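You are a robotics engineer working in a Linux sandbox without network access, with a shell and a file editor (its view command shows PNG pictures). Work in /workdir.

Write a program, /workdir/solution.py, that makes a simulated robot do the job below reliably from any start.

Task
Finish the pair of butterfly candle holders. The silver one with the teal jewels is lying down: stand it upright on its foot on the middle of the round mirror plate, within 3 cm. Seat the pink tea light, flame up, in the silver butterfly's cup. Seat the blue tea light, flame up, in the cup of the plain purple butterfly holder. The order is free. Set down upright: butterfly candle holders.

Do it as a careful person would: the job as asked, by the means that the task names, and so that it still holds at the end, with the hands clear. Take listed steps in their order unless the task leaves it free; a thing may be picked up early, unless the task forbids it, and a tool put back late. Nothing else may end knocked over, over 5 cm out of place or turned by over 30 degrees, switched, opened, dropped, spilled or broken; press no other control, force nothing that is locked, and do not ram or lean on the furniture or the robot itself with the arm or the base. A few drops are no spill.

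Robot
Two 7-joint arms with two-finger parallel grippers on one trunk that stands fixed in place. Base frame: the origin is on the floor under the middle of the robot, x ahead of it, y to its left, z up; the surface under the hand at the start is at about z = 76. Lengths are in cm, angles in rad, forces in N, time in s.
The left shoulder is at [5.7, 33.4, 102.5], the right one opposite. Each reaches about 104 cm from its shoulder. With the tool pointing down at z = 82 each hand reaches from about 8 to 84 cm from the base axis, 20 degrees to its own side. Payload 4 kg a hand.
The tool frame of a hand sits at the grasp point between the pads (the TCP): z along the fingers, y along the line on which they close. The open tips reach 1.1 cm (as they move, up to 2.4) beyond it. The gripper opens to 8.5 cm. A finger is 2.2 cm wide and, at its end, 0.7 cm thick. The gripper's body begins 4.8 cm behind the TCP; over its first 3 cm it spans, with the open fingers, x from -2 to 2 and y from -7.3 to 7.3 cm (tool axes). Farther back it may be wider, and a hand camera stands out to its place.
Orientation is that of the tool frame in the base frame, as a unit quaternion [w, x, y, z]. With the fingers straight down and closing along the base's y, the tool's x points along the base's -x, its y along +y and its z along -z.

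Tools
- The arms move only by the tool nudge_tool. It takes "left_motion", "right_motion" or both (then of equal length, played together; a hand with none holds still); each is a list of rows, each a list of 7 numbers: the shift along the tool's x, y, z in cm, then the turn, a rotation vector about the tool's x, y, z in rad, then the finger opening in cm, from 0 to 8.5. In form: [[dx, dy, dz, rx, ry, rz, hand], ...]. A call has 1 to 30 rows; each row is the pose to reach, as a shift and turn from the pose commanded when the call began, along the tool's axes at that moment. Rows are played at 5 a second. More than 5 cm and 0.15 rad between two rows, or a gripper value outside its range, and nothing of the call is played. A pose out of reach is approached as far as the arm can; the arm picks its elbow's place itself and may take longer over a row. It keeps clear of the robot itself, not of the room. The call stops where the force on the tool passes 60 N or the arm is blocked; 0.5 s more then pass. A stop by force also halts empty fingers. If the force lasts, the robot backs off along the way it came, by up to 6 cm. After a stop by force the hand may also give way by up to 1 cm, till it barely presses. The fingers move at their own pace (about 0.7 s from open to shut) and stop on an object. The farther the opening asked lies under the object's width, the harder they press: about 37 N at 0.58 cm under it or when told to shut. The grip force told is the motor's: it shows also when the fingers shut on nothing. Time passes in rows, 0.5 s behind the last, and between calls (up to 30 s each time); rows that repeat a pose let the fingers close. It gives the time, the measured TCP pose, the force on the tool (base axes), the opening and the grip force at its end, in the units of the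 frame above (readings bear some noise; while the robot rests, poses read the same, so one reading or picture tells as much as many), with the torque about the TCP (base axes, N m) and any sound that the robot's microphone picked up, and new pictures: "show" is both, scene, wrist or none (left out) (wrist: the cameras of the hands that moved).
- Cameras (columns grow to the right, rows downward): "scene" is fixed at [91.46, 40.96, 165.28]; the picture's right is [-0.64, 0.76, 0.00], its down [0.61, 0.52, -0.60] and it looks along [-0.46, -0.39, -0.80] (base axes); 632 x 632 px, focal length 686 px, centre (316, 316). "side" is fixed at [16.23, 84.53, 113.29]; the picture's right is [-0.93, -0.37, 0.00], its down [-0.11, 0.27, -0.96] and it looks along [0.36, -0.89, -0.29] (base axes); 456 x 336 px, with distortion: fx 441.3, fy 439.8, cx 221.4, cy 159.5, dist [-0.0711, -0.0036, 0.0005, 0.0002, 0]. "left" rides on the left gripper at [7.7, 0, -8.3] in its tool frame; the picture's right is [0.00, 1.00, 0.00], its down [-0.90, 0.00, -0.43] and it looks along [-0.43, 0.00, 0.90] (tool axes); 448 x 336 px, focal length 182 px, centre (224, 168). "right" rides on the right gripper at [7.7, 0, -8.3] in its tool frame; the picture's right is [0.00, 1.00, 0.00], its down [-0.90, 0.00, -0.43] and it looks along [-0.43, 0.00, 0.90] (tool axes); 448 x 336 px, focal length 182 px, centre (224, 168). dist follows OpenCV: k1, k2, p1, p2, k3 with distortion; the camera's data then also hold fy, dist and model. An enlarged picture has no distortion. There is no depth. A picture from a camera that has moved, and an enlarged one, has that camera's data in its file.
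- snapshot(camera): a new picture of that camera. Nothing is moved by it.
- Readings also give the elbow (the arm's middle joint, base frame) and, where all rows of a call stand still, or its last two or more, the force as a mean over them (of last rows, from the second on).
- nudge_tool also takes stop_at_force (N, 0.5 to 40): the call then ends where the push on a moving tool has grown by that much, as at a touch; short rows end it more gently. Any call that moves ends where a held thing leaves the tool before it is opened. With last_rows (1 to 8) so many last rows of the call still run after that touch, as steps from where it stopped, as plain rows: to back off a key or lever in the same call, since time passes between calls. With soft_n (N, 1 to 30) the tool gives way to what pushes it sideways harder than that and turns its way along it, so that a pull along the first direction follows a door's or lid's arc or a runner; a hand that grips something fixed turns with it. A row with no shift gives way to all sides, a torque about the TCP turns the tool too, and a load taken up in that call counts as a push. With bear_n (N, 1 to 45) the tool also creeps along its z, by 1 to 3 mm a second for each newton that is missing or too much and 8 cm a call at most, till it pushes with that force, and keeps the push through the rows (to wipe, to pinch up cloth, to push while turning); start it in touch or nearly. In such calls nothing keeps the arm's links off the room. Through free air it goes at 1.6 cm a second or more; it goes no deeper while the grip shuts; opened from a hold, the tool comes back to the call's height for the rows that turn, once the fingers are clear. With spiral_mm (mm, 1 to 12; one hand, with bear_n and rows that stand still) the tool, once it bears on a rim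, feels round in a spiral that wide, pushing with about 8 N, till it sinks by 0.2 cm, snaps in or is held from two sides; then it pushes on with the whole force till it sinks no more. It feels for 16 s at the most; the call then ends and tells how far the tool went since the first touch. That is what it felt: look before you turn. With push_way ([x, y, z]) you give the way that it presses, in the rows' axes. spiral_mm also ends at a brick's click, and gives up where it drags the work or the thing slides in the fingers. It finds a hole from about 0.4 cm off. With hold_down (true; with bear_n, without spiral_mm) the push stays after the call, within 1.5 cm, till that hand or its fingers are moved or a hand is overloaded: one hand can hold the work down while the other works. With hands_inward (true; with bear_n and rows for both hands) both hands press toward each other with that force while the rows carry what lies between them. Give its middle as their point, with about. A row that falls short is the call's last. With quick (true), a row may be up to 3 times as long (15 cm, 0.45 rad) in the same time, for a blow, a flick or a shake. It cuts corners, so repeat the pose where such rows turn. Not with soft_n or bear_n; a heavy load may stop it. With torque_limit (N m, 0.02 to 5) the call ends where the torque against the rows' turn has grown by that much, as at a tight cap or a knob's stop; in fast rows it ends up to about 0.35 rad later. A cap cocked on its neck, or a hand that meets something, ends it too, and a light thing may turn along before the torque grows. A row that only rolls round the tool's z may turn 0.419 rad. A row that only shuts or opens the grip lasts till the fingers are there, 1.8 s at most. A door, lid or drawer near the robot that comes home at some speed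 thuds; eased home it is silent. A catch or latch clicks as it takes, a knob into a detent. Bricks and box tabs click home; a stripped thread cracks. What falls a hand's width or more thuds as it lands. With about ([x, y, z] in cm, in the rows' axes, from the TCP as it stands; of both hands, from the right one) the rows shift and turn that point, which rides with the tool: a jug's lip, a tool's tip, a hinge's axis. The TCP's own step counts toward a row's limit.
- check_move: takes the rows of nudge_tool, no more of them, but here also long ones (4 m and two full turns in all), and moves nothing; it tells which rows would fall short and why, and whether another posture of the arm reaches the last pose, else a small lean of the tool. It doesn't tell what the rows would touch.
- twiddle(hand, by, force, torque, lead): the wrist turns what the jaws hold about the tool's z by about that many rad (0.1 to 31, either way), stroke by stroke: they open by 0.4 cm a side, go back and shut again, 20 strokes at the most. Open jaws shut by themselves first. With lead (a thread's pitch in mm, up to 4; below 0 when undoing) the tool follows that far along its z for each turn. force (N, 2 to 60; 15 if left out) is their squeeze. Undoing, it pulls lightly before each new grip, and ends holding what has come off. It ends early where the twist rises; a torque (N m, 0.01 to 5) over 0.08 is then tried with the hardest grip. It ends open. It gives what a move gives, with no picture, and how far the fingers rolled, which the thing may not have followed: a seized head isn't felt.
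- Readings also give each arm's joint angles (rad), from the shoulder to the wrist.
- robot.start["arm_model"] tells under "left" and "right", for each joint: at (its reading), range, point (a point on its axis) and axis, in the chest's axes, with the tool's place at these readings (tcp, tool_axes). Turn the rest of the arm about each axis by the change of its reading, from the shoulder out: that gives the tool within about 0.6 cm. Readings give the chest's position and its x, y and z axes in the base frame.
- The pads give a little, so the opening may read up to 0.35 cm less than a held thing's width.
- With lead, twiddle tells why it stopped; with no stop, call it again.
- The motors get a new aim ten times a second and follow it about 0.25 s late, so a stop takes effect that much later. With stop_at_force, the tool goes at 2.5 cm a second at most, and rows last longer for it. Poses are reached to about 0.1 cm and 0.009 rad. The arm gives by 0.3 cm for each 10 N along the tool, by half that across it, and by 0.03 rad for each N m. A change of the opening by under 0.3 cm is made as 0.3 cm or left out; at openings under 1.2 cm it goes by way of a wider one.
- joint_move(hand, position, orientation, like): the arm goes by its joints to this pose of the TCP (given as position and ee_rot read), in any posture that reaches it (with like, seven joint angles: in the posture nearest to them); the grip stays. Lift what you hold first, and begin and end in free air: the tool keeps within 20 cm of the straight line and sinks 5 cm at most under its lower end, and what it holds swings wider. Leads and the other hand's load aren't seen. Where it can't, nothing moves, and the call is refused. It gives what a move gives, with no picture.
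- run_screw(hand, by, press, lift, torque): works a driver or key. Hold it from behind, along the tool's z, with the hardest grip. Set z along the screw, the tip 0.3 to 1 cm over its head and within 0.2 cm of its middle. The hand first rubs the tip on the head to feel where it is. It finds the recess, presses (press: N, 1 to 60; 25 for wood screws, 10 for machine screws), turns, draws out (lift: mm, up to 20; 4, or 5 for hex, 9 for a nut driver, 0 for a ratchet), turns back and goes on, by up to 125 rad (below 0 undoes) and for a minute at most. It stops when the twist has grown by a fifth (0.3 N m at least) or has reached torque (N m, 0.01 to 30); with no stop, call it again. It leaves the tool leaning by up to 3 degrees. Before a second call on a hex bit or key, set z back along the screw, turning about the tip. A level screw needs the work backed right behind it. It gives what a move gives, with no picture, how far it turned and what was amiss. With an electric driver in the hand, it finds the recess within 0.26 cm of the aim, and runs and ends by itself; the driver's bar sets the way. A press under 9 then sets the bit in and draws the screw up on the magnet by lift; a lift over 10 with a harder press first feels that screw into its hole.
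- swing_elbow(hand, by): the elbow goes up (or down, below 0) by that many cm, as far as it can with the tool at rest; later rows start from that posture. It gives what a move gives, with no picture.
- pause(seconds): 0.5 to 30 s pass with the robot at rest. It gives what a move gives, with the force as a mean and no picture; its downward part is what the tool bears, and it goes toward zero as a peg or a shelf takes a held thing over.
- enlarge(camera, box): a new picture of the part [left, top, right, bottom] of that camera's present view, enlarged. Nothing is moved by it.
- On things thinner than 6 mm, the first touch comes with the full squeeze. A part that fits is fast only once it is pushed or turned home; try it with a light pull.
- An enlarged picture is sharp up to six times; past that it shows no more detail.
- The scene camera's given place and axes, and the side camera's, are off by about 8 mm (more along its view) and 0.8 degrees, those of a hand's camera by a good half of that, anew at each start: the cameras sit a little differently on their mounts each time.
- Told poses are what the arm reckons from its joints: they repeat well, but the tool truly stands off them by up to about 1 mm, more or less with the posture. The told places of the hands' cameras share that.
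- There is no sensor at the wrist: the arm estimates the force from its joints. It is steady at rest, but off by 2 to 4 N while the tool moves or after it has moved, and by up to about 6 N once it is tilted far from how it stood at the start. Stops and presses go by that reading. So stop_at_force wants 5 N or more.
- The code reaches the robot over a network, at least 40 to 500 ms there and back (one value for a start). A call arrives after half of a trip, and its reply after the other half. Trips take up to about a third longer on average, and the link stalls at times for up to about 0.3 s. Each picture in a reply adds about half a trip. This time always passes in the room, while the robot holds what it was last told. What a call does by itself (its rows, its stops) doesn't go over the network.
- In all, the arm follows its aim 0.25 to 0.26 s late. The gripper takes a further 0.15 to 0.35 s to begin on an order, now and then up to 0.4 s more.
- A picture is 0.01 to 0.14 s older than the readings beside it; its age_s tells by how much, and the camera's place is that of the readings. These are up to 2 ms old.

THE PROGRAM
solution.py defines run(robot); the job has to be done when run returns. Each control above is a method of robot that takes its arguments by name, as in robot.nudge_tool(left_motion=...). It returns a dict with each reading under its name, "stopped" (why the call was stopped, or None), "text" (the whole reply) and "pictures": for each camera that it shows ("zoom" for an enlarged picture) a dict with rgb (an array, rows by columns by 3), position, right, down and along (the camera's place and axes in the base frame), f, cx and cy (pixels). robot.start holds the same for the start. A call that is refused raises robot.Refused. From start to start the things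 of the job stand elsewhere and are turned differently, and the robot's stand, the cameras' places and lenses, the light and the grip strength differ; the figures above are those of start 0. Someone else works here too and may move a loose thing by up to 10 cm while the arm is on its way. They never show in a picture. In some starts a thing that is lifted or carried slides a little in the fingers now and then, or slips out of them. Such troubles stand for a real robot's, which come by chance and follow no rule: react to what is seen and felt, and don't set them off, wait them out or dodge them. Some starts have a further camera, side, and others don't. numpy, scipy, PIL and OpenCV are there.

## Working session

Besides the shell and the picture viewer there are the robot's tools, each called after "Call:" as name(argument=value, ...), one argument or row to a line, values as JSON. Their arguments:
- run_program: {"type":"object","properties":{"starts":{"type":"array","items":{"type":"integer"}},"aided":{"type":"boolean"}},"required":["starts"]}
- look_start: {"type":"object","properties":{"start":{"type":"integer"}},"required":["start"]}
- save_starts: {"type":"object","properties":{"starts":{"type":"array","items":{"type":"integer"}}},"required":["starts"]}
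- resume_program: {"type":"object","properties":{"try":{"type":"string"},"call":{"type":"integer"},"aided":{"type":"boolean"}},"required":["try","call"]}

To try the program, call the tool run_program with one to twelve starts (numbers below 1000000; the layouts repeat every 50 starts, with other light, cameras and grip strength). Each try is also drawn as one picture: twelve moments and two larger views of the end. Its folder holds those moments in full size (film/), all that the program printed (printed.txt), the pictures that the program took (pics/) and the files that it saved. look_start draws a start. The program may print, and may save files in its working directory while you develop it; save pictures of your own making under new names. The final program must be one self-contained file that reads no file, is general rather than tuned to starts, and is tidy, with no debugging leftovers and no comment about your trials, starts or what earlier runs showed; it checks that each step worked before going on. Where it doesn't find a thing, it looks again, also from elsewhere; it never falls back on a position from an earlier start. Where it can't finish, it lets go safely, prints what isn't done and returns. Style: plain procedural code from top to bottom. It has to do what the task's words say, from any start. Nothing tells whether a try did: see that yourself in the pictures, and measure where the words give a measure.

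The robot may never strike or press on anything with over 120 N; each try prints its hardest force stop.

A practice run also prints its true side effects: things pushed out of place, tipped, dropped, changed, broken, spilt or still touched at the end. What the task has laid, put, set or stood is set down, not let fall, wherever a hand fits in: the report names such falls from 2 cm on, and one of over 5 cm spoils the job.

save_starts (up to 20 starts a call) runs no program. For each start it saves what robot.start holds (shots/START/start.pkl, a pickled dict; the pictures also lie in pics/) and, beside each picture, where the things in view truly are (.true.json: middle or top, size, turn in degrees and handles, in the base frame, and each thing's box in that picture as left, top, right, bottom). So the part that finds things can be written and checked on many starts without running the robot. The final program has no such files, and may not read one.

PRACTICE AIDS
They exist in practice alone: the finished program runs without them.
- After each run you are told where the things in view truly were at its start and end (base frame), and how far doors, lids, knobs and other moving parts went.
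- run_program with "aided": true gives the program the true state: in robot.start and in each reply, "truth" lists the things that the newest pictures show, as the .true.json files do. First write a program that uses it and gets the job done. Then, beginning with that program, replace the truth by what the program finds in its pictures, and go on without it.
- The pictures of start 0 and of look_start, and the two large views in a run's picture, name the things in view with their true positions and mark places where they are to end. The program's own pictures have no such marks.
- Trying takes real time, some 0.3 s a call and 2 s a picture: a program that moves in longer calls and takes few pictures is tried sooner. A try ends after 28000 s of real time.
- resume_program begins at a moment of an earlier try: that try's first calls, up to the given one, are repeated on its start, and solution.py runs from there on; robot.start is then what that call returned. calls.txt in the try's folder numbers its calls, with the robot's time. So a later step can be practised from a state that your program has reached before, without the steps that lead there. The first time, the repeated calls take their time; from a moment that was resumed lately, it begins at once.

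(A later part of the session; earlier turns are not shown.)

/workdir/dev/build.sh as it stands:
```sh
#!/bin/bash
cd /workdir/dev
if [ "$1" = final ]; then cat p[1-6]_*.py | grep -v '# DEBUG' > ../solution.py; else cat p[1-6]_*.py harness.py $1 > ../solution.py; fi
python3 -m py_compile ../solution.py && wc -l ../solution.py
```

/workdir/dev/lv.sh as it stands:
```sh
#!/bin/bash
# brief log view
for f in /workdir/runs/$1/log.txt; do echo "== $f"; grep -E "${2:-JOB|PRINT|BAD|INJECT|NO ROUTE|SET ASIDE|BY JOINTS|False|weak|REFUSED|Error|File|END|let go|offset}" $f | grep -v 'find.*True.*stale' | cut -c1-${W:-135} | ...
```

```bash
cd /workdir/dev; W=170 ./lv.sh '035_*' 'JOB|PRINT|HOLD FAILED|SET ASIDE|BY JOINTS|REFUSED|NO ROUTE|END|let go|weak|False|stop'; grep -E "hold silver|glide" ../runs/035_start20330/log.txt | cut -c1-200
```

```text
== /workdir/runs/035_start10410/log.txt
   9 JOB blue left into None score 1.00 chain 1.00 cost 0.00 goal [57. 12. 76.] 90 cpu 27
  86     stop left stopped in row 8 (left hand): the force on the tool changed by as much as was asked; the c [56.97 12.02 78.98] [0.2, -0.1, 2.1]
  86   let go at [-0.03  0.    0.  ] stopped in row 8 (left hand): the force on the tool changed by as much as was asked; the commanded pose now lies on the row's line, a
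 111 JOB blue right into purple score 1.00 chain 0.67 cost 0.00 goal [ 46.52 -34.21  76.38] 95 cpu 35
 174   let go at [-0.03  0.04  0.88] None
 194 JOB silver right into None score 0.78 chain 0.78 cost 0.20 goal [50.95 -3.42 76.19] -45 cpu 43
 244     stop right stopped in row 7 (right hand): the force on the tool changed by as much as was asked; the  [49.64 -2.03 79.52] [-2.3, -0.4, 2.7]
 244   let go at [-0.    0.07  0.18] stopped in row 7 (right hand): the force on the tool changed by as much as was asked; the commanded pose now lies on the row's line, 
 263 JOB pink left into silver score 1.00 chain 0.74 cost 0.00 goal [51.55 -3.91 76.81] 75 cpu 49
 323   let go at [ 0.05 -0.05  0.97] None
 346 PRINT Done: the silver holder stands on the mirror and both tea lights are seated.
 346 END cpu 53
== /workdir/runs/035_start20045/log.txt
   9 JOB blue right into purple score 1.00 chain 1.00 cost 0.00 goal [ 49.92 -47.4   76.39] 93 cpu 11
  88   let go at [-0.01 -0.04  0.86] None
 111 JOB silver right into None score 0.79 chain 0.68 cost 0.17 goal [63.8  -7.28 76.21] -60 cpu 20
 168     stop right stopped in row 7 (right hand): the force on the tool changed by as much as was asked; the  [63.04 -5.92 79.41] [-1.4, -2.6, 1.3]
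 168   let go at [ 0.05 -0.03  0.18] stopped in row 7 (right hand): the force on the tool changed by as much as was asked; the commanded pose now lies on the row's line, 
 192 JOB pink right into silver score 0.36 chain 0.61 cost 0.00 goal [64.25 -7.9  76.72] 180 cpu 29
 249   let go at [-0.06  0.01  0.96] None
 269 PRINT Done: the silver holder stands on the mirror and both tea lights are seated.
 269 END cpu 34
== /workdir/runs/035_start20109/log.txt
   9 JOB blue left into purple score 1.00 chain 1.00 cost 0.00 goal [ 50.33 -28.92  76.35] 84 cpu 10
  81   let go at [ 0.06 -0.05  0.85] None
 100 JOB silver right into None score 0.79 chain 0.79 cost 0.14 goal [59.29 -2.49 76.21] -30 cpu 18
 152     stop right stopped in row 7 (right hand): the force on the tool changed by as much as was asked; the  [57.88 -1.59 79.51] [0.0, 0.1, 1.5]
 152   let go at [0.1  0.04 0.14] stopped in row 7 (right hand): the force on the tool changed by as much as was asked; the commanded pose now lies on the row's line, as 
 174 JOB pink left into silver score 0.87 chain 0.37 cost 0.30 goal [60.03 -2.9  76.76] 90 cpu 40
 233 PRINT Setback: the pink tea light is not where it was
 248 JOB pink left into silver score 0.87 chain 0.59 cost 0.33 goal [60.03 -2.9  76.76] 90 cpu 52
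 311   let go at [ 0.03 -0.08  0.9 ] None
 335 PRINT Done: the silver holder stands on the mirror and both tea lights are seated.
 335 END cpu 57
== /workdir/runs/035_start20220/log.txt
   8 JOB blue right into purple score 1.00 chain 0.92 cost 0.00 goal [ 49.29 -29.55  76.35] 74 cpu 14
 102   let go at [0.02 0.   0.83] None
 124 JOB silver right into None score 0.85 chain 0.85 cost 0.33 goal [ 55.46 -12.14  76.33] -30 cpu 22
 152   REFUSED right from [0.435, 0.531, 0.246, 1.047, 1.613, -1.538, 0.051] to [0.34, 0.611, -0.079, 1.106, 1.016, -1.375, 0.032] other [1.14, -0.424, 1.499, 1.688, 0.42
 158   REFUSED right from [0.438, 0.541, 0.061, 1.386, 1.276, -0.901, 0.525] to [0.273, 0.69, -0.196, 1.349, 0.512, -0.817, 0.57] other [1.14, -0.422, 1.499, 1.688, 0.428
 210     stop right stopped in row 7 (right hand): the force on the tool changed by as much as was asked; the  [ 54.   -11.24  79.57] [-0.8, -1.8, 0.4]
 210   let go at [ 0.11 -0.    0.06] stopped in row 7 (right hand): the force on the tool changed by as much as was asked; the commanded pose now lies on the row's line, 
 231 JOB pink right into silver score 1.00 chain 0.60 cost 0.00 goal [ 56.07 -12.44  76.72] 150 cpu 30
 294   let go at [-0.01 -0.01  0.99] None
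 319 PRINT Done: the silver holder stands on the mirror and both tea lights are seated.
 319 END cpu 34
== /workdir/runs/035_start20330/log.txt
   8 JOB blue right into purple score 1.00 chain 1.00 cost 0.00 goal [ 57.17 -21.73  76.39] 75 cpu 14
  82   let go at [-0.   -0.03  0.78] None
 104 JOB silver right into None score 0.85 chain 0.85 cost 0.47 goal [50.13  1.04 76.33] -30 cpu 22
 162     stop right stopped in row 8 (right hand): the force on the tool changed by as much as was asked; the  [48.61  2.01 79.55] [0.1, -2.0, 0.3]
 162   let go at [0.06 0.06 0.07] stopped in row 8 (right hand): the force on the tool changed by as much as was asked; the commanded pose now lies on the row's line, as 
 181 JOB pink left into silver score 1.00 chain 0.77 cost 0.00 goal [50.85  0.69 76.8 ] 90 cpu 30
 238   let go at [0.1  0.   0.99] None
 260 PRINT Done: the silver holder stands on the mirror and both tea lights are seated.
 260 END cpu 33
== /workdir/runs/035_start20438/log.txt
  10 JOB blue left into purple score 1.00 chain 0.90 cost 0.00 goal [ 41.52 -16.05  76.38] 87 cpu 20
  80     stop left stopped in row 6 (left hand): the held thing left the tool; the commanded pose is now the  [51.84 30.28 80.77] [0.9, 0.2, 0.4]
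  88 PRINT Setback: the left arm stopped: stopped in row 6 (left hand): the held thing left the tool; the commanded pose is now the measured one
 102 JOB blue left into purple score 1.00 chain 0.92 cost 0.02 goal [ 41.52 -16.05  76.38] 87 cpu 27
 164   let go at [-0.2  -0.08  0.45] None
 184 JOB silver left into None score 0.75 chain 0.71 cost 0.27 goal [41.06 12.93 76.24] -75 cpu 37
 240     stop left stopped in row 7 (left hand): the force on the tool changed by as much as was asked; the c [40.64 14.47 79.38] [1.6, 1.2, 0.3]
 240   let go at [ 0.01 -0.01  0.09] stopped in row 7 (left hand): the force on the tool changed by as much as was asked; the commanded pose now lies on the row's line, a
 265 JOB pink left into silver score 1.00 chain 1.00 cost 0.00 goal [41.26 12.19 76.73] 75 cpu 44
 304 PRINT Setback: the pink tea light is not where it was
 320 JOB pink left into silver score 1.00 chain 0.83 cost 0.02 goal [41.26 12.19 76.73] 105 cpu 50
 377   let go at [-0.05 -0.01  0.93] None
 400 PRINT Done: the silver holder stands on the mirror and both tea lights are seated.
 400 END cpu 54
  64     glide right from [51.33 18.49 78.87] rows 2 [51. 18. 81.] -149
  65     glide right from [51.33 18.49 80.87] rows 22 [51. 18. 84.] -149 [52. 14. 84.] -152 [53. 10. 84.] -154 [53.  5. 84.] -157 [54.  1. 84.] -159 [55. -4. 84.] -162 [55. -8. 84.] -164 [55. -8. 92.]
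  70     glide right from [ 57.29 -22.16  91.76] rows 3 [ 57. -22.  85.] -164
  73     glide right from [ 57.32 -22.24  84.61] rows 1 [ 57. -22.  85.] -164
  74     glide right from [ 57.43 -22.2   84.83] rows 6 [ 57. -22.  82.] -164
  77     glide right from [ 57.41 -22.11  81.55] rows 4 [ 57. -22.  82.] -164 [ 57. -22.  81.] -164
 146     glide right from [78.45  6.46 80.2 ] rows 3 [78.  6. 83.] 153
 147     glide right from [78.45  6.46 83.2 ] rows 32 [78.  6. 85.] 153 [73.  6. 85.] 168 [69.  5. 85.] -177 [64.  4. 85.] -162 [59.  3. 85.] -148 [54.  3. 85.] -134 [49.  2. 85.] -120 [49.  2. 83.] -
 155     glide right from [48.66  1.89 82.56] rows 1 [49.  2. 83.] -120
 157     hold silver #26 gap 7.35 39.2 [ 0.15 -0.01  0.09] [0.13 0.45 0.11] 
 157     glide right from [48.7   1.77 82.64] rows 5 [49.  2. 82.] -120 [49.  2. 80.] -120
 221     glide left from [42.06 16.81 78.87] rows 2 [42. 17. 81.] -120
 222     glide left from [42.06 16.81 80.87] rows 21 [42. 17. 81.] -120 [48. 16. 81.] -119 [55. 16. 81.] -119 [61. 15. 81.] -119 [60.  9. 81.] -119 [59.  3. 81.] -119 [58. -3. 81.] -119 [58. -3. 85.] 
 227     glide left from [57.75 -3.27 85.18] rows 3 [51.  0. 85.] -119
 229     glide left from [51.28  0.54 85.11] rows 1 [51.  0. 85.] -119
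 230     glide left from [51.07  0.5  85.09] rows 6 [51.  0. 82.] -119
 233     glide left from [51.02  0.5  81.81] rows 4 [51.  1. 82.] -119 [51.  1. 81.] -119
```

View /workdir/runs/035_start20438/film.png

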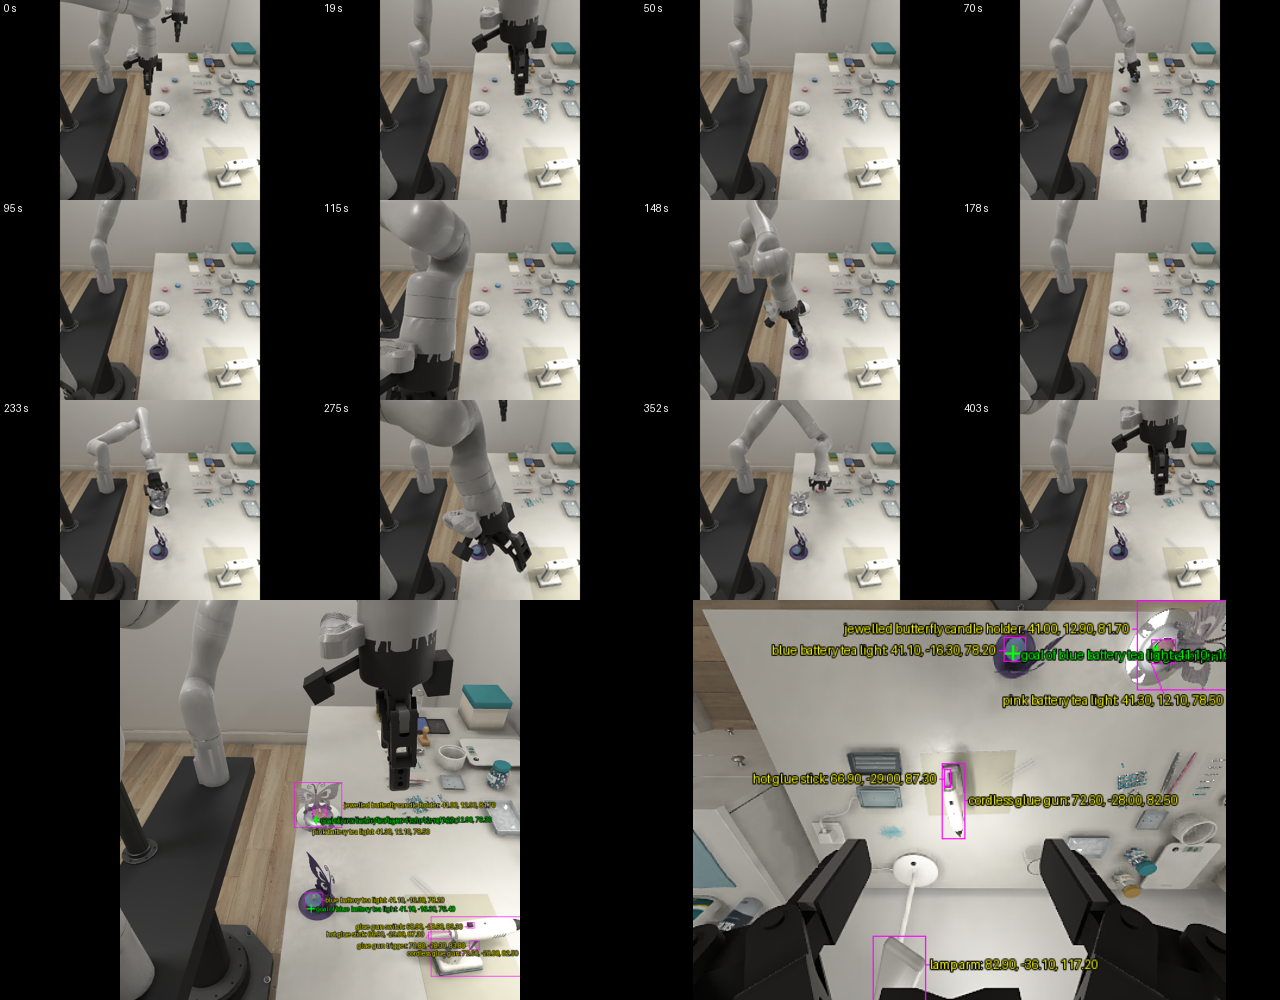

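```bash
cd /workdir/dev; grep -E "pink" ../runs/035_start20109/log.txt | cut -c1-130 | sed -n 1,30p; echo; grep -E "pink" ../runs/035_start20438/log.txt | cut -c1-130 | sed -n 5,26p; cat x_shift.py x_miss.py x_drop.py
```

```text
   9     search pink l #8 share 0.58 
   9   find pink True 0.58 [65.93 31.88 77.25] tilt 0.00 
 100   find pink True 0.62 [65.93 31.88 77.25] tilt 0.00 
 174   find pink True 0.61 [65.93 31.88 77.25] tilt 0.00 
 174 JOB pink left into silver score 0.87 chain 0.37 cost 0.30 goal [60.03 -2.9  76.76] 90 cpu 40
 220     track pink l #35 share 0.56 
 224     track pink l #36 share 0.03 
 233 PRINT Setback: the pink tea light is not where it was
 248     search pink l #43 share 0.05 
 248     search pink r #44 share 0.08 
 248     search pink l #45 share 0.59 
 248   find pink True 0.59 [62.79 36.24 77.26] tilt 0.00 
 248 JOB pink left into silver score 0.87 chain 0.59 cost 0.33 goal [60.03 -2.9  76.76] 90 cpu 52
 278     track pink l #46 share 0.55 
 282     track pink l #47 share 0.51 
 286     track pink l #48 share 0.57 
 300     hold pink #49 gap 3.67 16.4 [ 0.09 -0.01 -0.01] [ 0.36 -0.04 -0.07] 
 305     hold pink #50 gap 3.67 15.6 [ 0.1  -0.01 -0.02] [ 0.3   0.05 -0.06] 
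 311     hold pink #51 gap 3.67 15.9 [ 0.08 -0.02 -0.  ] [ 0.41 -0.24 -0.08] 
 316     track pink l #52 share 0.72 
 335   find pink True 0.70 [60.1  -2.98 77.87] tilt 0.00 

 265   find pink True 0.61 [44.13 30.21 77.27] tilt 0.00 
 265 JOB pink left into silver score 1.00 chain 1.00 cost 0.00 goal [41.26 12.19 76.73] 75 cpu 44
 295     track pink l #49 share 0.00 
 304 PRINT Setback: the pink tea light is not where it was
 320     search pink l #56 share 0.00 
 320     search pink l #57 share 0.58 
 320   find pink True 0.58 [52.82 29.42 77.28] tilt 0.00 
 320 JOB pink left into silver score 1.00 chain 0.83 cost 0.02 goal [41.26 12.19 76.73] 105 cpu 50
 345     track pink l #58 share 0.58 
 349     track pink l #59 share 0.56 
 354     track pink l #60 share 0.63 
 366     hold pink #61 gap 3.72 17.2 [ 0.02 -0.01 -0.01] [ 0.41 -0.26 -0.12] 
 372     hold pink #62 gap 3.72 18.0 [ 0.02 -0.01  0.01] [ 0.42 -0.15 -0.12] 
 377     hold pink #63 gap 3.72 17.5 [ 0.   -0.01  0.01] [ 0.3  -0.37 -0.08] 
 383     track pink l #64 share 0.66 
 400   find pink True 0.60 [41.36 12.07 77.94] tilt 0.00 

# ---- practice only: believe once that each target stands elsewhere
_next=next_job; M=SimpleNamespace(done=set())
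def next_job():
    job=_next()
    if job and job.name not in M.done and (job.into or job.name=='silver'):
        M.done.add(job.name); t=PLACES[job.name]; d=7*unit(np.array([1.0,-0.3,0])) if t=='mirror' else 6*S.things[t][1][:,1]
        S.things[t]=shifted(S.things[t],d); say('  INJECTED SHIFT',t,d)
        return _next()
    return job

# ---- practice only: begin each seating off centre
_seat3=seat; _RS=RIM_SEARCH; M=SimpleNamespace(n=0)
def seat(job):
    global RIM_SEARCH
    M.n+=1; d=(-0.27,0.27)[(M.n+int(S.corner[0]/5))%2]; say('  INJECTED MISS',d)
    RIM_SEARCH=((d,0),)+_RS
    return _seat3(job)

# ---- practice only: let go of the held thing at a chosen moment, to rehearse the recoveries
_move2=move; _carry2=carry; _seat2=seat
D=SimpleNamespace(rng=None,done={},job=None,phase=None)
def fake_slip(hand):
    say('  INJECTED DROP',S.held,D.phase,compose(tool_pose(hand),D.job.held)[0],'tilt %.2f'%tilt_of(compose(tool_pose(hand),D.job.held)))
    D.done[S.held]=D.done.get(S.held,0)+1; D.phase=None
    _move2(hand,[S.aim[hand]]*5,min(D.job.width+1.6,8.5)); _move2(hand,[shifted(S.aim[hand],1.0*UP)]*5,min(D.job.width+1.6,8.5)); 
    if S.held in HOLDERS: _move2(hand,[shifted(backed(S.aim[hand],5),4*UP)])
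    _move2(hand,[S.aim[hand]]*5,0)
    return 'the held thing left the tool (injected)'
def move(hand,waypoints,gap=None,**k):
    if S.held and D.phase=='carry' and len(waypoints)>3:
        poses=steps_along(S.aim[hand],waypoints,1.5,0.08); n=max(1,int(len(poses)*D.share))
        return _move2(hand,poses[:n],gap,**k) or fake_slip(hand)
    return _move2(hand,waypoints,gap,**k)
def carry(job):
    if D.rng is None: D.rng=np.random.default_rng(int(abs(S.robot.start['pictures']['left']['rgb'].astype(int).sum()))%100000+SEED)
    D.job=job; D.phase=None
    if D.done.get(job.name,0)<COUNT and MODES.get(job.name):
        D.phase=D.rng.choice(MODES[job.name]); D.share=D.rng.uniform(0.05,1)
    return _carry2(job)
def seat(job):
    if D.phase in ('rim','near'):
        a=D.rng.uniform(0,2*np.pi); r=D.rng.uniform(0.2,0.9); h=D.rng.uniform(1.9,5.5); off=r*np.array([np.cos(a),np.sin(a),0])
        if D.phase=='near': off=D.rng.uniform(1.2,4.5)*S.things[job.into][1][:,1]; h=5.5
        _move2(job.hand,[shifted(put_pose(job),off+h*UP)]); say('  offset',off,h)
        raise Setback(fake_slip(job.hand))
    return _seat2(job)
```

```bash
cd /workdir/dev; ./build.sh x_shift.py
```

```text
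1670 ../solution.py
```

Call:
run_program(
  starts=[23,34,47],
  aided=true,
)

```text
start 23: the program ran to its end; ended at 471 s after 250 calls; force stops 0; side effects: none; picture: runs/036_start23/film.png
truly, at the start (base frame, cm): jewelled butterfly candle holder middle [82.9, 5.3, 77.8], turned 154.0 degrees; mirror candle plate top [51.7, -6.4, 76.3], turned 154.0 degrees; pink battery tea light middle [60.9, 14.2, 77.8], turned 149.0 degrees; tea light cup top [85.1, 9.7, 79.0], turned 154.0 degrees; blue battery tea light middle [66.6, 31.8, 77.8], turned -131.0 degrees; plain holder cup top [52.8, -28.4, 76.4], turned 28.0 degrees; plain butterfly candle holder middle [53.1, -29.1, 81.4], turned 20.0 degrees; mirror candle plate middle [51.7, -6.4, 76.1], turned 154.0 degrees; seven-stone rhinestone strip middle [74.0, 34.1, 76.1], turned -86.0 degrees; tweezers leg middle [77.0, 23.3, 76.4], turned to -0.0 degrees (shut 0.0, open 4.0); tweezers middle [77.7, 22.9, 76.5], turned 7.0 degrees; seven-stone rhinestone strip middle [76.0, 34.3, 76.1], turned -86.0 degrees; hot glue stick middle [76.9, -34.0, 87.3], turned 10.0 degrees; glue gun switch middle [78.9, -33.6, 89.3], slid to 0.0 (shut 0.0, open 0.7); wax gem picker middle [79.0, 26.5, 76.3], turned -4.0 degrees; seven-stone rhinestone strip middle [78.0, 34.4, 76.1], turned -86.0 degrees
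truly, at the end (base frame, cm): jewelled butterfly candle holder middle [51.3, -6.4, 81.7], turned -121.0 degrees; mirror candle plate top [51.7, -6.4, 76.3], turned 154.0 degrees; pink battery tea light middle [52.1, -6.7, 78.5], turned 130.0 degrees; tea light cup top [52.0, -6.8, 76.7], turned -121.0 degrees; blue battery tea light middle [52.9, -28.5, 78.2], turned -126.0 degrees; plain holder cup top [52.8, -28.4, 76.4], turned 28.0 degrees; glue gun switch middle [78.9, -33.6, 89.3], slid to 0.0 (shut 0.0, open 0.7); hot glue stick middle [76.9, -34.0, 87.3], turned 10.0 degrees; lamp arm middle [92.9, -41.1, 117.2], turned to 0.0 degrees (shut -60.0, open 60.0); plain butterfly candle holder middle [53.1, -29.1, 81.4], turned 20.0 degrees
truly, parts that move: tweezers leg turns from 0 (shut) to 4 (open) degrees: -0 at the start, -0 to -0 on the way, -0 at the end; glue gun switch slides from 0 (shut) to 7 (open) mm: 0 at the start, 0 to 0 on the way, 0 at the end; lamp arm turns from -60 (shut) to 60 (open) degrees: 0 at the start, 0 to 0 on the way, 0 at the end; glue gun trigger slides from 0 (shut) to 8 (open) mm: -0 at the start, -0 to -0 on the way, -0 at the end
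Setback: the blue tea light is not where it was
Setback: the silver holder is not where it was
Done: the silver holder stands on the mirror and both tea lights are seated.

start 34: the program ran to its end; ended at 808 s after 370 calls; force stops 0; side effects: none; picture: runs/036_start34/film.png
truly, at the start (base frame, cm): jewelled butterfly candle holder middle [72.9, 5.3, 77.8], turned 154.0 degrees; mirror candle plate top [47.9, 0.2, 76.3], turned 62.0 degrees; pink battery tea light middle [57.5, 32.8, 77.8], turned 62.0 degrees; tea light cup top [75.1, 9.7, 79.0], turned 154.0 degrees; blue battery tea light middle [45.7, 33.3, 77.8], turned -106.0 degrees; plain holder cup top [42.0, -36.4, 76.4], turned -58.0 degrees; hot glue stick middle [66.9, -34.0, 87.3], turned 10.0 degrees; hot glue stick middle [66.7, -17.3, 76.5], turned 123.0 degrees; glue gun trigger middle [70.8, -33.3, 83.8], slid to -0.0 (shut 0.0, open 0.8); hot glue stick middle [67.7, -16.6, 76.5], turned 128.0 degrees; cordless glue gun middle [72.6, -33.0, 82.5], turned 10.0 degrees; plain butterfly candle holder middle [41.3, -36.7, 81.4], turned -66.0 degrees; mirror candle plate middle [47.9, 0.2, 76.1], turned 62.0 degrees; silicone glue mat middle [71.7, -29.4, 76.1], turned -88.0 degrees; seven-stone rhinestone strip middle [64.0, 34.1, 76.1], turned -86.0 degrees; seven-stone rhinestone strip middle [66.0, 34.3, 76.1], turned -86.0 degrees
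truly, at the end (base frame, cm): jewelled butterfly candle holder middle [48.5, -0.2, 81.7], turned -135.0 degrees; mirror candle plate top [47.9, 0.2, 76.3], turned 62.0 degrees; pink battery tea light middle [49.0, -0.8, 78.5], turned 78.0 degrees; tea light cup top [49.0, -0.7, 76.7], turned -135.0 degrees; blue battery tea light middle [42.0, -36.4, 78.2], turned 15.0 degrees; plain holder cup top [42.0, -36.4, 76.4], turned -59.0 degrees; lamp arm middle [82.9, -41.1, 117.2], turned to 0.0 degrees (shut -60.0, open 60.0); hot glue stick middle [66.9, -34.0, 87.3], turned 10.0 degrees; glue gun trigger middle [70.8, -33.3, 83.8], slid to -0.0 (shut 0.0, open 0.8); cordless glue gun middle [72.6, -33.0, 82.5], turned 10.0 degrees
truly, parts that move: glue gun trigger slides from 0 (shut) to 8 (open) mm: -0 at the start, -0 to -0 on the way, -0 at the end; lamp arm turns from -60 (shut) to 60 (open) degrees: 0 at the start, 0 to 0 on the way, 0 at the end; tweezers leg turns from 0 (shut) to 4 (open) degrees: -0 at the start, -0 to -0 on the way, -0 at the end; glue gun switch slides from 0 (shut) to 7 (open) mm: 0 at the start, 0 to 0 on the way, 0 at the end
Setback: the purple holder is not where it was
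Setback: the silver holder is not where it was
Setback: the right arm stopped: stopped in row 10 (right hand): the held thing left the tool; the commanded pose is now the measured one
Done: the silver holder stands on the mirror and both tea lights are seated.

start 47: the program ran to its end; ended at 775 s after 380 calls; force stops 0; side effects: none; picture: runs/036_start47/film.png
truly, at the start (base frame, cm): jewelled butterfly candle holder middle [77.9, 10.3, 77.8], turned 154.0 degrees; mirror candle plate top [51.1, -20.7, 76.3], turned 42.0 degrees; pink battery tea light middle [47.7, 14.1, 77.8], turned 149.0 degrees; tea light cup top [80.1, 14.7, 79.0], turned 154.0 degrees; blue battery tea light middle [57.0, 23.8, 77.8], turned -67.0 degrees; plain holder cup top [56.9, -45.0, 76.4], turned -167.0 degrees; mirror candle plate middle [51.1, -20.7, 76.1], turned 42.0 degrees; hot glue stick middle [71.9, -29.0, 87.3], turned 10.0 degrees; glue gun switch middle [73.9, -28.6, 89.3], slid to 0.0 (shut 0.0, open 0.7); plain butterfly candle holder middle [56.8, -44.2, 81.4], turned -175.0 degrees; glue gun trigger middle [75.8, -28.3, 83.8], slid to -0.0 (shut 0.0, open 0.8); cordless glue gun middle [77.6, -28.0, 82.5], turned 10.0 degrees; hot glue stick middle [71.7, -12.3, 76.5], turned 123.0 degrees; hot glue stick middle [72.7, -11.6, 76.5], turned 128.0 degrees; silicone glue mat middle [76.7, -24.4, 76.1], turned -88.0 degrees; hot glue stick middle [68.7, -48.0, 76.5], turned -90.0 degrees
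truly, at the end (base frame, cm): jewelled butterfly candle holder middle [51.5, -21.1, 81.7], turned -106.0 degrees; mirror candle plate top [51.1, -20.7, 76.3], turned 42.0 degrees; pink battery tea light middle [52.2, -21.2, 78.5], turned 131.0 degrees; tea light cup top [52.2, -21.3, 76.7], turned -106.0 degrees; blue battery tea light middle [56.9, -45.0, 78.2], turned -86.0 degrees; plain holder cup top [56.9, -45.0, 76.4], turned -167.0 degrees; lamp arm middle [87.9, -36.1, 117.2], turned to 0.0 degrees (shut -60.0, open 60.0); glue gun switch middle [73.9, -28.6, 89.3], slid to 0.0 (shut 0.0, open 0.7); hot glue stick middle [71.9, -29.0, 87.3], turned 10.0 degrees
truly, parts that move: glue gun switch slides from 0 (shut) to 7 (open) mm: 0 at the start, 0 to 0 on the way, 0 at the end; glue gun trigger slides from 0 (shut) to 8 (open) mm: -0 at the start, -0 to -0 on the way, -0 at the end; lamp arm turns from -60 (shut) to 60 (open) degrees: 0 at the start, 0 to 0 on the way, 0 at the end; tweezers leg turns from 0 (shut) to 4 (open) degrees: -0 at the start, -0 to -0 on the way, -0 at the end
Setback: the purple holder is not where it was
Setback: the silver holder is not where it was
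Setback: the silver holder is not where it was
Done: the silver holder stands on the mirror and both tea lights are seated.
```

```bash
cd /workdir/dev; W=150 ./lv.sh '036_*' 'JOB|PRINT|HOLD FAILED|SET ASIDE|BY JOINTS|NO ROUTE|END|BAD|INJECT|weak|False|find mirror'
```

```text
== /workdir/runs/036_start23/log.txt
   9   INJECTED SHIFT purple [-2.07  5.63  0.01]
   9 JOB blue left into purple score 1.00 chain 1.00 cost 0.00 goal [ 50.56 -22.73  76.39] 80 cpu 13
  59     track blue l #10 share 0.02 err [ 6.86 -5.03  0.06] 0.0deg BAD
  68 PRINT Setback: the blue tea light is not where it was
  84     search purple r #16 share 0.33 err [ 0.24  0.24 -0.  ] 15.9deg BAD
  84     search blue l #19 share 0.03 err [ 6.02 -8.41  0.05] 0.0deg BAD
  84 JOB blue left into purple score 1.00 chain 0.73 cost 0.05 goal [ 53.16 -28.11  76.31] 109 cpu 26
 171   INJECTED SHIFT mirror [ 6.7  -2.01  0.  ]
 171 JOB silver right into None score 0.78 chain 0.78 cost 0.16 goal [58.16 -8.54 76.19] -45 cpu 39
 250     search mirror r #46 share 0.14 err [4.98 0.31 0.05] 0.0deg BAD (stale)
 250     search mirror l #47 share 0.20 err [ 5.48 -3.57  0.05] 0.0deg BAD (stale)
 250 JOB silver right into None score 0.79 chain 0.79 cost 0.16 goal [51.47 -6.43 76.22] -30 cpu 49
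 328   INJECTED SHIFT silver [ 5.16 -3.06 -0.  ]
 328 JOB silver right into None score 0.79 chain 0.79 cost 0.16 goal [51.47 -6.43 76.22] -30 cpu 61
 362     track silver r #65 share 0.01 err [ 3.79 -1.07 -0.03] 2.4deg BAD
 371 PRINT Setback: the silver holder is not where it was
 387     search silver r #70 share 0.46 err [-0.56  0.21 -0.09] 8.0deg BAD
 387   find silver True 0.46 [49.72 -5.52 81.06] tilt 0.07 err [-0.56  0.21 -0.09] 8.0deg BAD
 387 JOB pink left into silver score 1.00 chain 0.74 cost 0.00 goal [51.7  -6.83 76.75] 82 cpu 67
 469 PRINT Done: the silver holder stands on the mirror and both tea lights are seated.
 469 END cpu 71
== /workdir/runs/036_start34/log.txt
  10     search silver r #6 share 0.20 err [  2.76 -58.78   1.58] 154.7deg BAD
  10   INJECTED SHIFT purple [5.51 2.38 0.03]
  10 JOB blue right into purple score 1.00 chain 1.00 cost 0.00 goal [ 47.83 -34.13  76.45] -157 cpu 23
 100     track purple r #14 share 0.03 err [ 6.18  1.74 -0.05] 0.9deg BAD
 102   SET ASIDE
 124 PRINT Setback: the purple holder is not where it was
 146     search purple r #20 share 0.44 err [ 0.28 -0.48  0.47] 8.1deg BAD (stale)
 146 JOB blue right into purple score 1.00 chain 0.93 cost 0.05 goal [ 42.28 -36.36  76.98] 91 cpu 37
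 208     hold blue #28 gap 3.77 18.1 [ 0.03 -0.01  0.02] [ 0.15 -0.32 -0.04] err [-0.03  0.07  0.01] 7.4deg BAD
 214     hold blue #29 gap 3.77 18.0 [ 0.03 -0.01  0.02] [ 0.15 -0.35 -0.04] err [ 0.1   0.1  -0.05] 7.3deg BAD
 239   INJECTED SHIFT mirror [ 6.7  -2.01  0.  ]
 239 JOB silver right into None score 0.79 chain 0.79 cost 0.15 goal [54.99 -2.13 76.21] -45 cpu 49
 326     search mirror r #47 share 0.17 err [ 5.33 -1.66  0.06] 0.0deg BAD (stale)
 326     search mirror l #48 share 0.17 err [ 5.3  -3.72  0.05] 0.0deg BAD (stale)
 326 JOB silver right into None score 0.80 chain 0.80 cost 0.14 goal [48.39 -0.23 76.24] -30 cpu 59
 379     hold silver #57 gap 7.37 37.6 [0. 0. 0.] [0. 0. 0.] err [-0.81  0.48  0.47] 26.8deg BAD
 404   INJECTED SHIFT silver [ 5.16 -3.06 -0.06]
 404 JOB silver right into None score 0.80 chain 0.80 cost 0.14 goal [48.39 -0.23 76.24] -30 cpu 70
 439     track silver r #66 share 0.01 err [ 8.09 -1.66 -2.81] 48.7deg BAD
 449 PRINT Setback: the silver holder is not where it was
 464     search silver r #71 share 0.33 err [ 4.5  -2.91 -0.1 ] 145.2deg BAD
 464     search silver l #72 share 0.22 err [ 4.08 -0.45 -0.07] 175.1deg BAD
 464     search silver r #73 share 0.19 err [ 47.48 -54.48  -0.37] 152.2deg BAD
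 464     search silver r #74 share 0.18 err [ 47.46 -54.41  -0.37] 149.8deg BAD
 464     search silver l #75 share 0.15 err [ 47.04 -52.82  -0.35] 171.7deg BAD
 464     search silver l #76 share 0.17 err [29.55 12.47 -0.36] 144.0deg BAD
 464     search silver r #77 share 0.25 err [29.97 10.48 -0.38] 167.0deg BAD
 464   find silver weak 0.33 [45.64 -0.65 81.06] tilt 0.00 err [ 4.5  -2.91 -0.1 ] 145.2deg BAD
 534     search silver r #82 share 0.40 err [ 1.19 -1.06 -2.33] 163.0deg BAD
 534   find silver True 0.40 [42.33  1.2  78.83] tilt 1.73 err [ 1.19 -1.06 -2.33] 163.0deg BAD
 534 JOB silver right into None score 0.98 chain 0.98 cost 0.21 goal [48.39 -0.23 76.24] -30 cpu 120
 577     track silver r #83 share 0.43 err [ 1.13 -0.13 -2.58] 163.5deg BAD
 582     track silver r #84 share 0.52 err [ 0.95 -0.13 -2.48] 165.5deg BAD
 587     track silver r #85 share 0.50 err [ 0.92 -0.08 -2.49] 166.2deg BAD
 607 PRINT Setback: the right arm stopped: stopped in row 10 (right hand): the held thing left the tool; the commanded pose is now the measured one
 620     search silver l #92 share 0.42 err [ 0.89 -0.34 -2.23] 168.6deg BAD
 620   find silver True 0.42 [49.69 11.78 78.72] tilt 1.66 err [ 0.89 -0.34 -2.23] 168.6deg BAD
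 620 JOB silver right into None score 1.00 chain 1.00 cost 0.19 goal [48.39 -0.23 76.24] -45 cpu 132
 656     track silver r #95 share 0.60 err [ 0.86 -0.38 -2.45] 167.5deg BAD
 661     track silver r #96 share 0.60 err [ 0.95 -0.38 -2.55] 167.4deg BAD
 666     track silver r #97 share 0.58 err [ 0.89 -0.39 -2.56] 167.7deg BAD
 704 JOB pink left into silver score 1.00 chain 0.94 cost 0.00 goal [49.05 -0.85 76.72] 105 cpu 138
 804 PRINT Done: the silver holder stands on the mirror and both tea lights are seated.
 804 END cpu 141
== /workdir/runs/036_start47/log.txt
   9   INJECTED SHIFT purple [ 0.55 -5.98 -0.02]
   9 JOB blue right into purple score 1.00 chain 0.98 cost 0.00 goal [ 57.55 -50.93  76.35] 95 cpu 17
  87     track purple r #12 share 0.07 err [-0.41 -6.81 -0.04] 5.2deg BAD
  89   SET ASIDE
 111 PRINT Setback: the purple holder is not where it was
 125     search purple r #18 share 0.26 err [-1.1  -1.19 -0.02] 81.6deg BAD (stale)
 125 JOB blue right into purple score 1.00 chain 1.00 cost 0.04 goal [ 56.97 -44.99  76.37] 65 cpu 34
 216   INJECTED SHIFT mirror [ 6.7  -2.01  0.  ]
 216 JOB silver right into None score 0.83 chain 0.83 cost 0.17 goal [ 57.76 -22.63  76.3 ] 45 cpu 46
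 319     search mirror r #46 share 0.17 err [ 9.62 -1.91  0.06] 0.0deg BAD (stale)
 319     search mirror l #47 share 0.16 err [ 5.35 -3.44  0.06] 0.0deg BAD (stale)
 319 JOB silver right into None score 0.82 chain 0.82 cost 0.20 goal [ 51.29 -20.87  76.28] 60 cpu 56
 388   INJECTED SHIFT silver [ 3.05  5.17 -0.03]
 388 JOB silver right into None score 0.82 chain 0.82 cost 0.20 goal [ 51.29 -20.87  76.28] 60 cpu 67
 417     track silver r #65 share 0.05 err [ 2.85  7.76 -1.18] 37.8deg BAD
 426 PRINT Setback: the silver holder is not where it was
 440     search silver r #70 share 0.31 err [ 2.4   2.88 -0.11] 109.1deg BAD
 440     search silver l #71 share 0.22 err [ 1.81  6.29 -0.14] 56.4deg BAD
 440     search silver l #72 share 0.21 err [23.34 47.53 -0.44] 138.1deg BAD
 440     search silver r #73 share 0.26 err [24.19 45.11 -0.45] 135.8deg BAD
 440   find silver weak 0.31 [ 53.4  -24.92  81.14] tilt 0.00 err [ 2.4   2.88 -0.11] 109.1deg BAD
 485     search silver r #78 share 0.38 err [ 0.91 -0.66 -0.39] 53.4deg BAD
 485     search silver l #79 share 0.24 err [23.97 47.28 -0.45] 118.8deg BAD
 485     search silver r #80 share 0.27 err [23.96 45.8  -0.46] 142.3deg BAD
 485   find silver weak 0.38 [ 51.91 -28.46  80.85] tilt 0.00 err [ 0.91 -0.66 -0.39] 53.4deg BAD
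 525     search silver r #83 share 0.43 err [ 0.29  1.36 -0.39] 38.5deg BAD
 525   find silver True 0.43 [ 51.29 -26.44  80.85] tilt 0.01 err [ 0.29  1.36 -0.39] 38.5deg BAD
 525 JOB silver left into None score 0.68 chain 0.82 cost 0.27 goal [ 51.29 -20.87  76.28] -30 cpu 118
 551     track silver l #84 share 0.04 err [ 0.78  2.68 -0.17] 36.1deg BAD
 576     search silver r #89 share 0.29 err [ 1.8   1.99 -0.41] 118.7deg BAD
 576     search silver l #90 share 0.18 err [22.9  47.82 -0.45] 142.5deg BAD
 576     search silver r #91 share 0.25 err [25.44 46.75 -0.46] 153.9deg BAD
 576   find silver False 0.29 [ 52.79 -25.81  80.84] tilt 0.00 err [ 1.8   1.99 -0.41] 118.7deg BAD
 618 JOB silver left into None score 0.28 chain 1.00 cost 0.54 goal [ 51.29 -20.87  76.28] -15 cpu 140
 689 JOB pink right into silver score 1.00 chain 0.86 cost 0.00 goal [ 52.12 -20.93  76.55] 75 cpu 147
 772 PRINT Done: the silver holder stands on the mirror and both tea lights are seated.
 772 END cpu 151
```

```bash
cd /workdir/dev; sed -n '/^ 326 JOB/,/^ 449/p' ../runs/036_start34/log.txt | cut -c1-170; cat show.py; grep -l "silver holder is not where" ../runs/*/printed.txt | tr '\n' ' '; echo; grep -l "purple holder is not where" ../runs/*/printed.txt | tr '\n' ' '; grep -L INJECT $(grep -l -E "(silver|purple) holder is not where" ../runs/*/log.txt)
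```

```text
 326 JOB silver right into None score 0.80 chain 0.80 cost 0.14 goal [48.39 -0.23 76.24] -30 cpu 59
 356     track silver r #54 share 0.53 err [-0.07  0.02  0.03] 1.2deg
 361     track silver r #55 share 0.53 err [-0.07 -0.04  0.06] 1.1deg
 366     track silver r #56 share 0.46 err [-0.05 -0.06  0.08] 1.1deg
 379     hold silver #57 gap 7.37 37.6 [0. 0. 0.] [0. 0. 0.] err [-0.81  0.48  0.47] 26.8deg BAD
 384     stop right stopped in row 8 (right hand): the force on the tool changed by as much as was asked; the  [46.97  0.77 79.62] [-3.2, 2.2, 1.9]
 384   let go at [0.05 0.15 0.15] stopped in row 8 (right hand): the force on the tool changed by as much as was asked; the commanded pose now lies on the row's line, as 
 390     track silver r #58 share 0.53 err [-0.06  0.01  0.06] 0.7deg
 404   find mirror True 0.62 [48.39 -0.23 75.94] tilt 0.01 err [ 0.49 -0.43 -0.01] 0.3deg (stale)
 404   find purple True 0.59 [ 40.01 -37.25  80.91] tilt 0.00 err [-0.09  0.06  0.06] 0.2deg (stale)
 404   find silver True 0.69 [47.43  0.38 81.21] tilt 0.01 err [-0.06  0.01  0.06] 0.7deg
 404   find blue True 0.73 [ 41.95 -36.37  77.68] tilt 0.00 err [-0.05  0.03  0.13] 0.0deg
 404   find pink True 0.59 [57.42 32.67 77.25] tilt 0.00 err [-0.08 -0.13  0.1 ] 0.0deg
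 404   INJECTED SHIFT silver [ 5.16 -3.06 -0.06]
 404 JOB silver right into None score 0.80 chain 0.80 cost 0.14 goal [48.39 -0.23 76.24] -30 cpu 70
 439     track silver r #66 share 0.01 err [ 8.09 -1.66 -2.81] 48.7deg BAD
 449 PRINT Setback: the silver holder is not where it was
exec(open('off.py').read())
ims=[]; k=int(os.environ.get('K',1))
for spec in sys.argv[2:]:
    name,idx=spec.split(':'); r=Run(name)
    for i in map(int,idx.split(',')):
        v=r.view(i); im=draw(v,None,[],k=k)
        for kind,name,a,res in r.L[i]['calls']:
            pose=compose(v.tool,res) if kind=='hold' else res[0]
            if pose is not None and not os.environ.get('RAW'): draw(v,pose,shape_of(name)(v,pose),im,(255,0,0) if kind=='hold' else (0,255,0),k)
        cv2.putText(im,r.dir[-7:]+' #%d'%i,(4,18),0,0.6,(255,255,0),2); ims.append(im)
tile.tile(ims,int(sys.argv[1]),'a.png')
../runs/015_start17/printed.txt ../runs/015_start8/printed.txt ../runs/018_start6/printed.txt ../runs/023_start36/printed.txt ../runs/025_start39/printed.txt ../runs/025_start43/printed.txt ../runs/027_start40/printed.txt ../runs/031_start3302/printed.txt ../runs/036_start23/printed.txt ../runs/036_start34/printed.txt ../runs/036_start47/printed.txt 
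../runs/025_start39/printed.txt ../runs/025_start43/printed.txt ../runs/036_start34/printed.txt ../runs/036_start47/printed.txt ../runs/015_start17/log.txt
../runs/015_start8/log.txt
../runs/018_start6/log.txt
../runs/023_start36/log.txt
```

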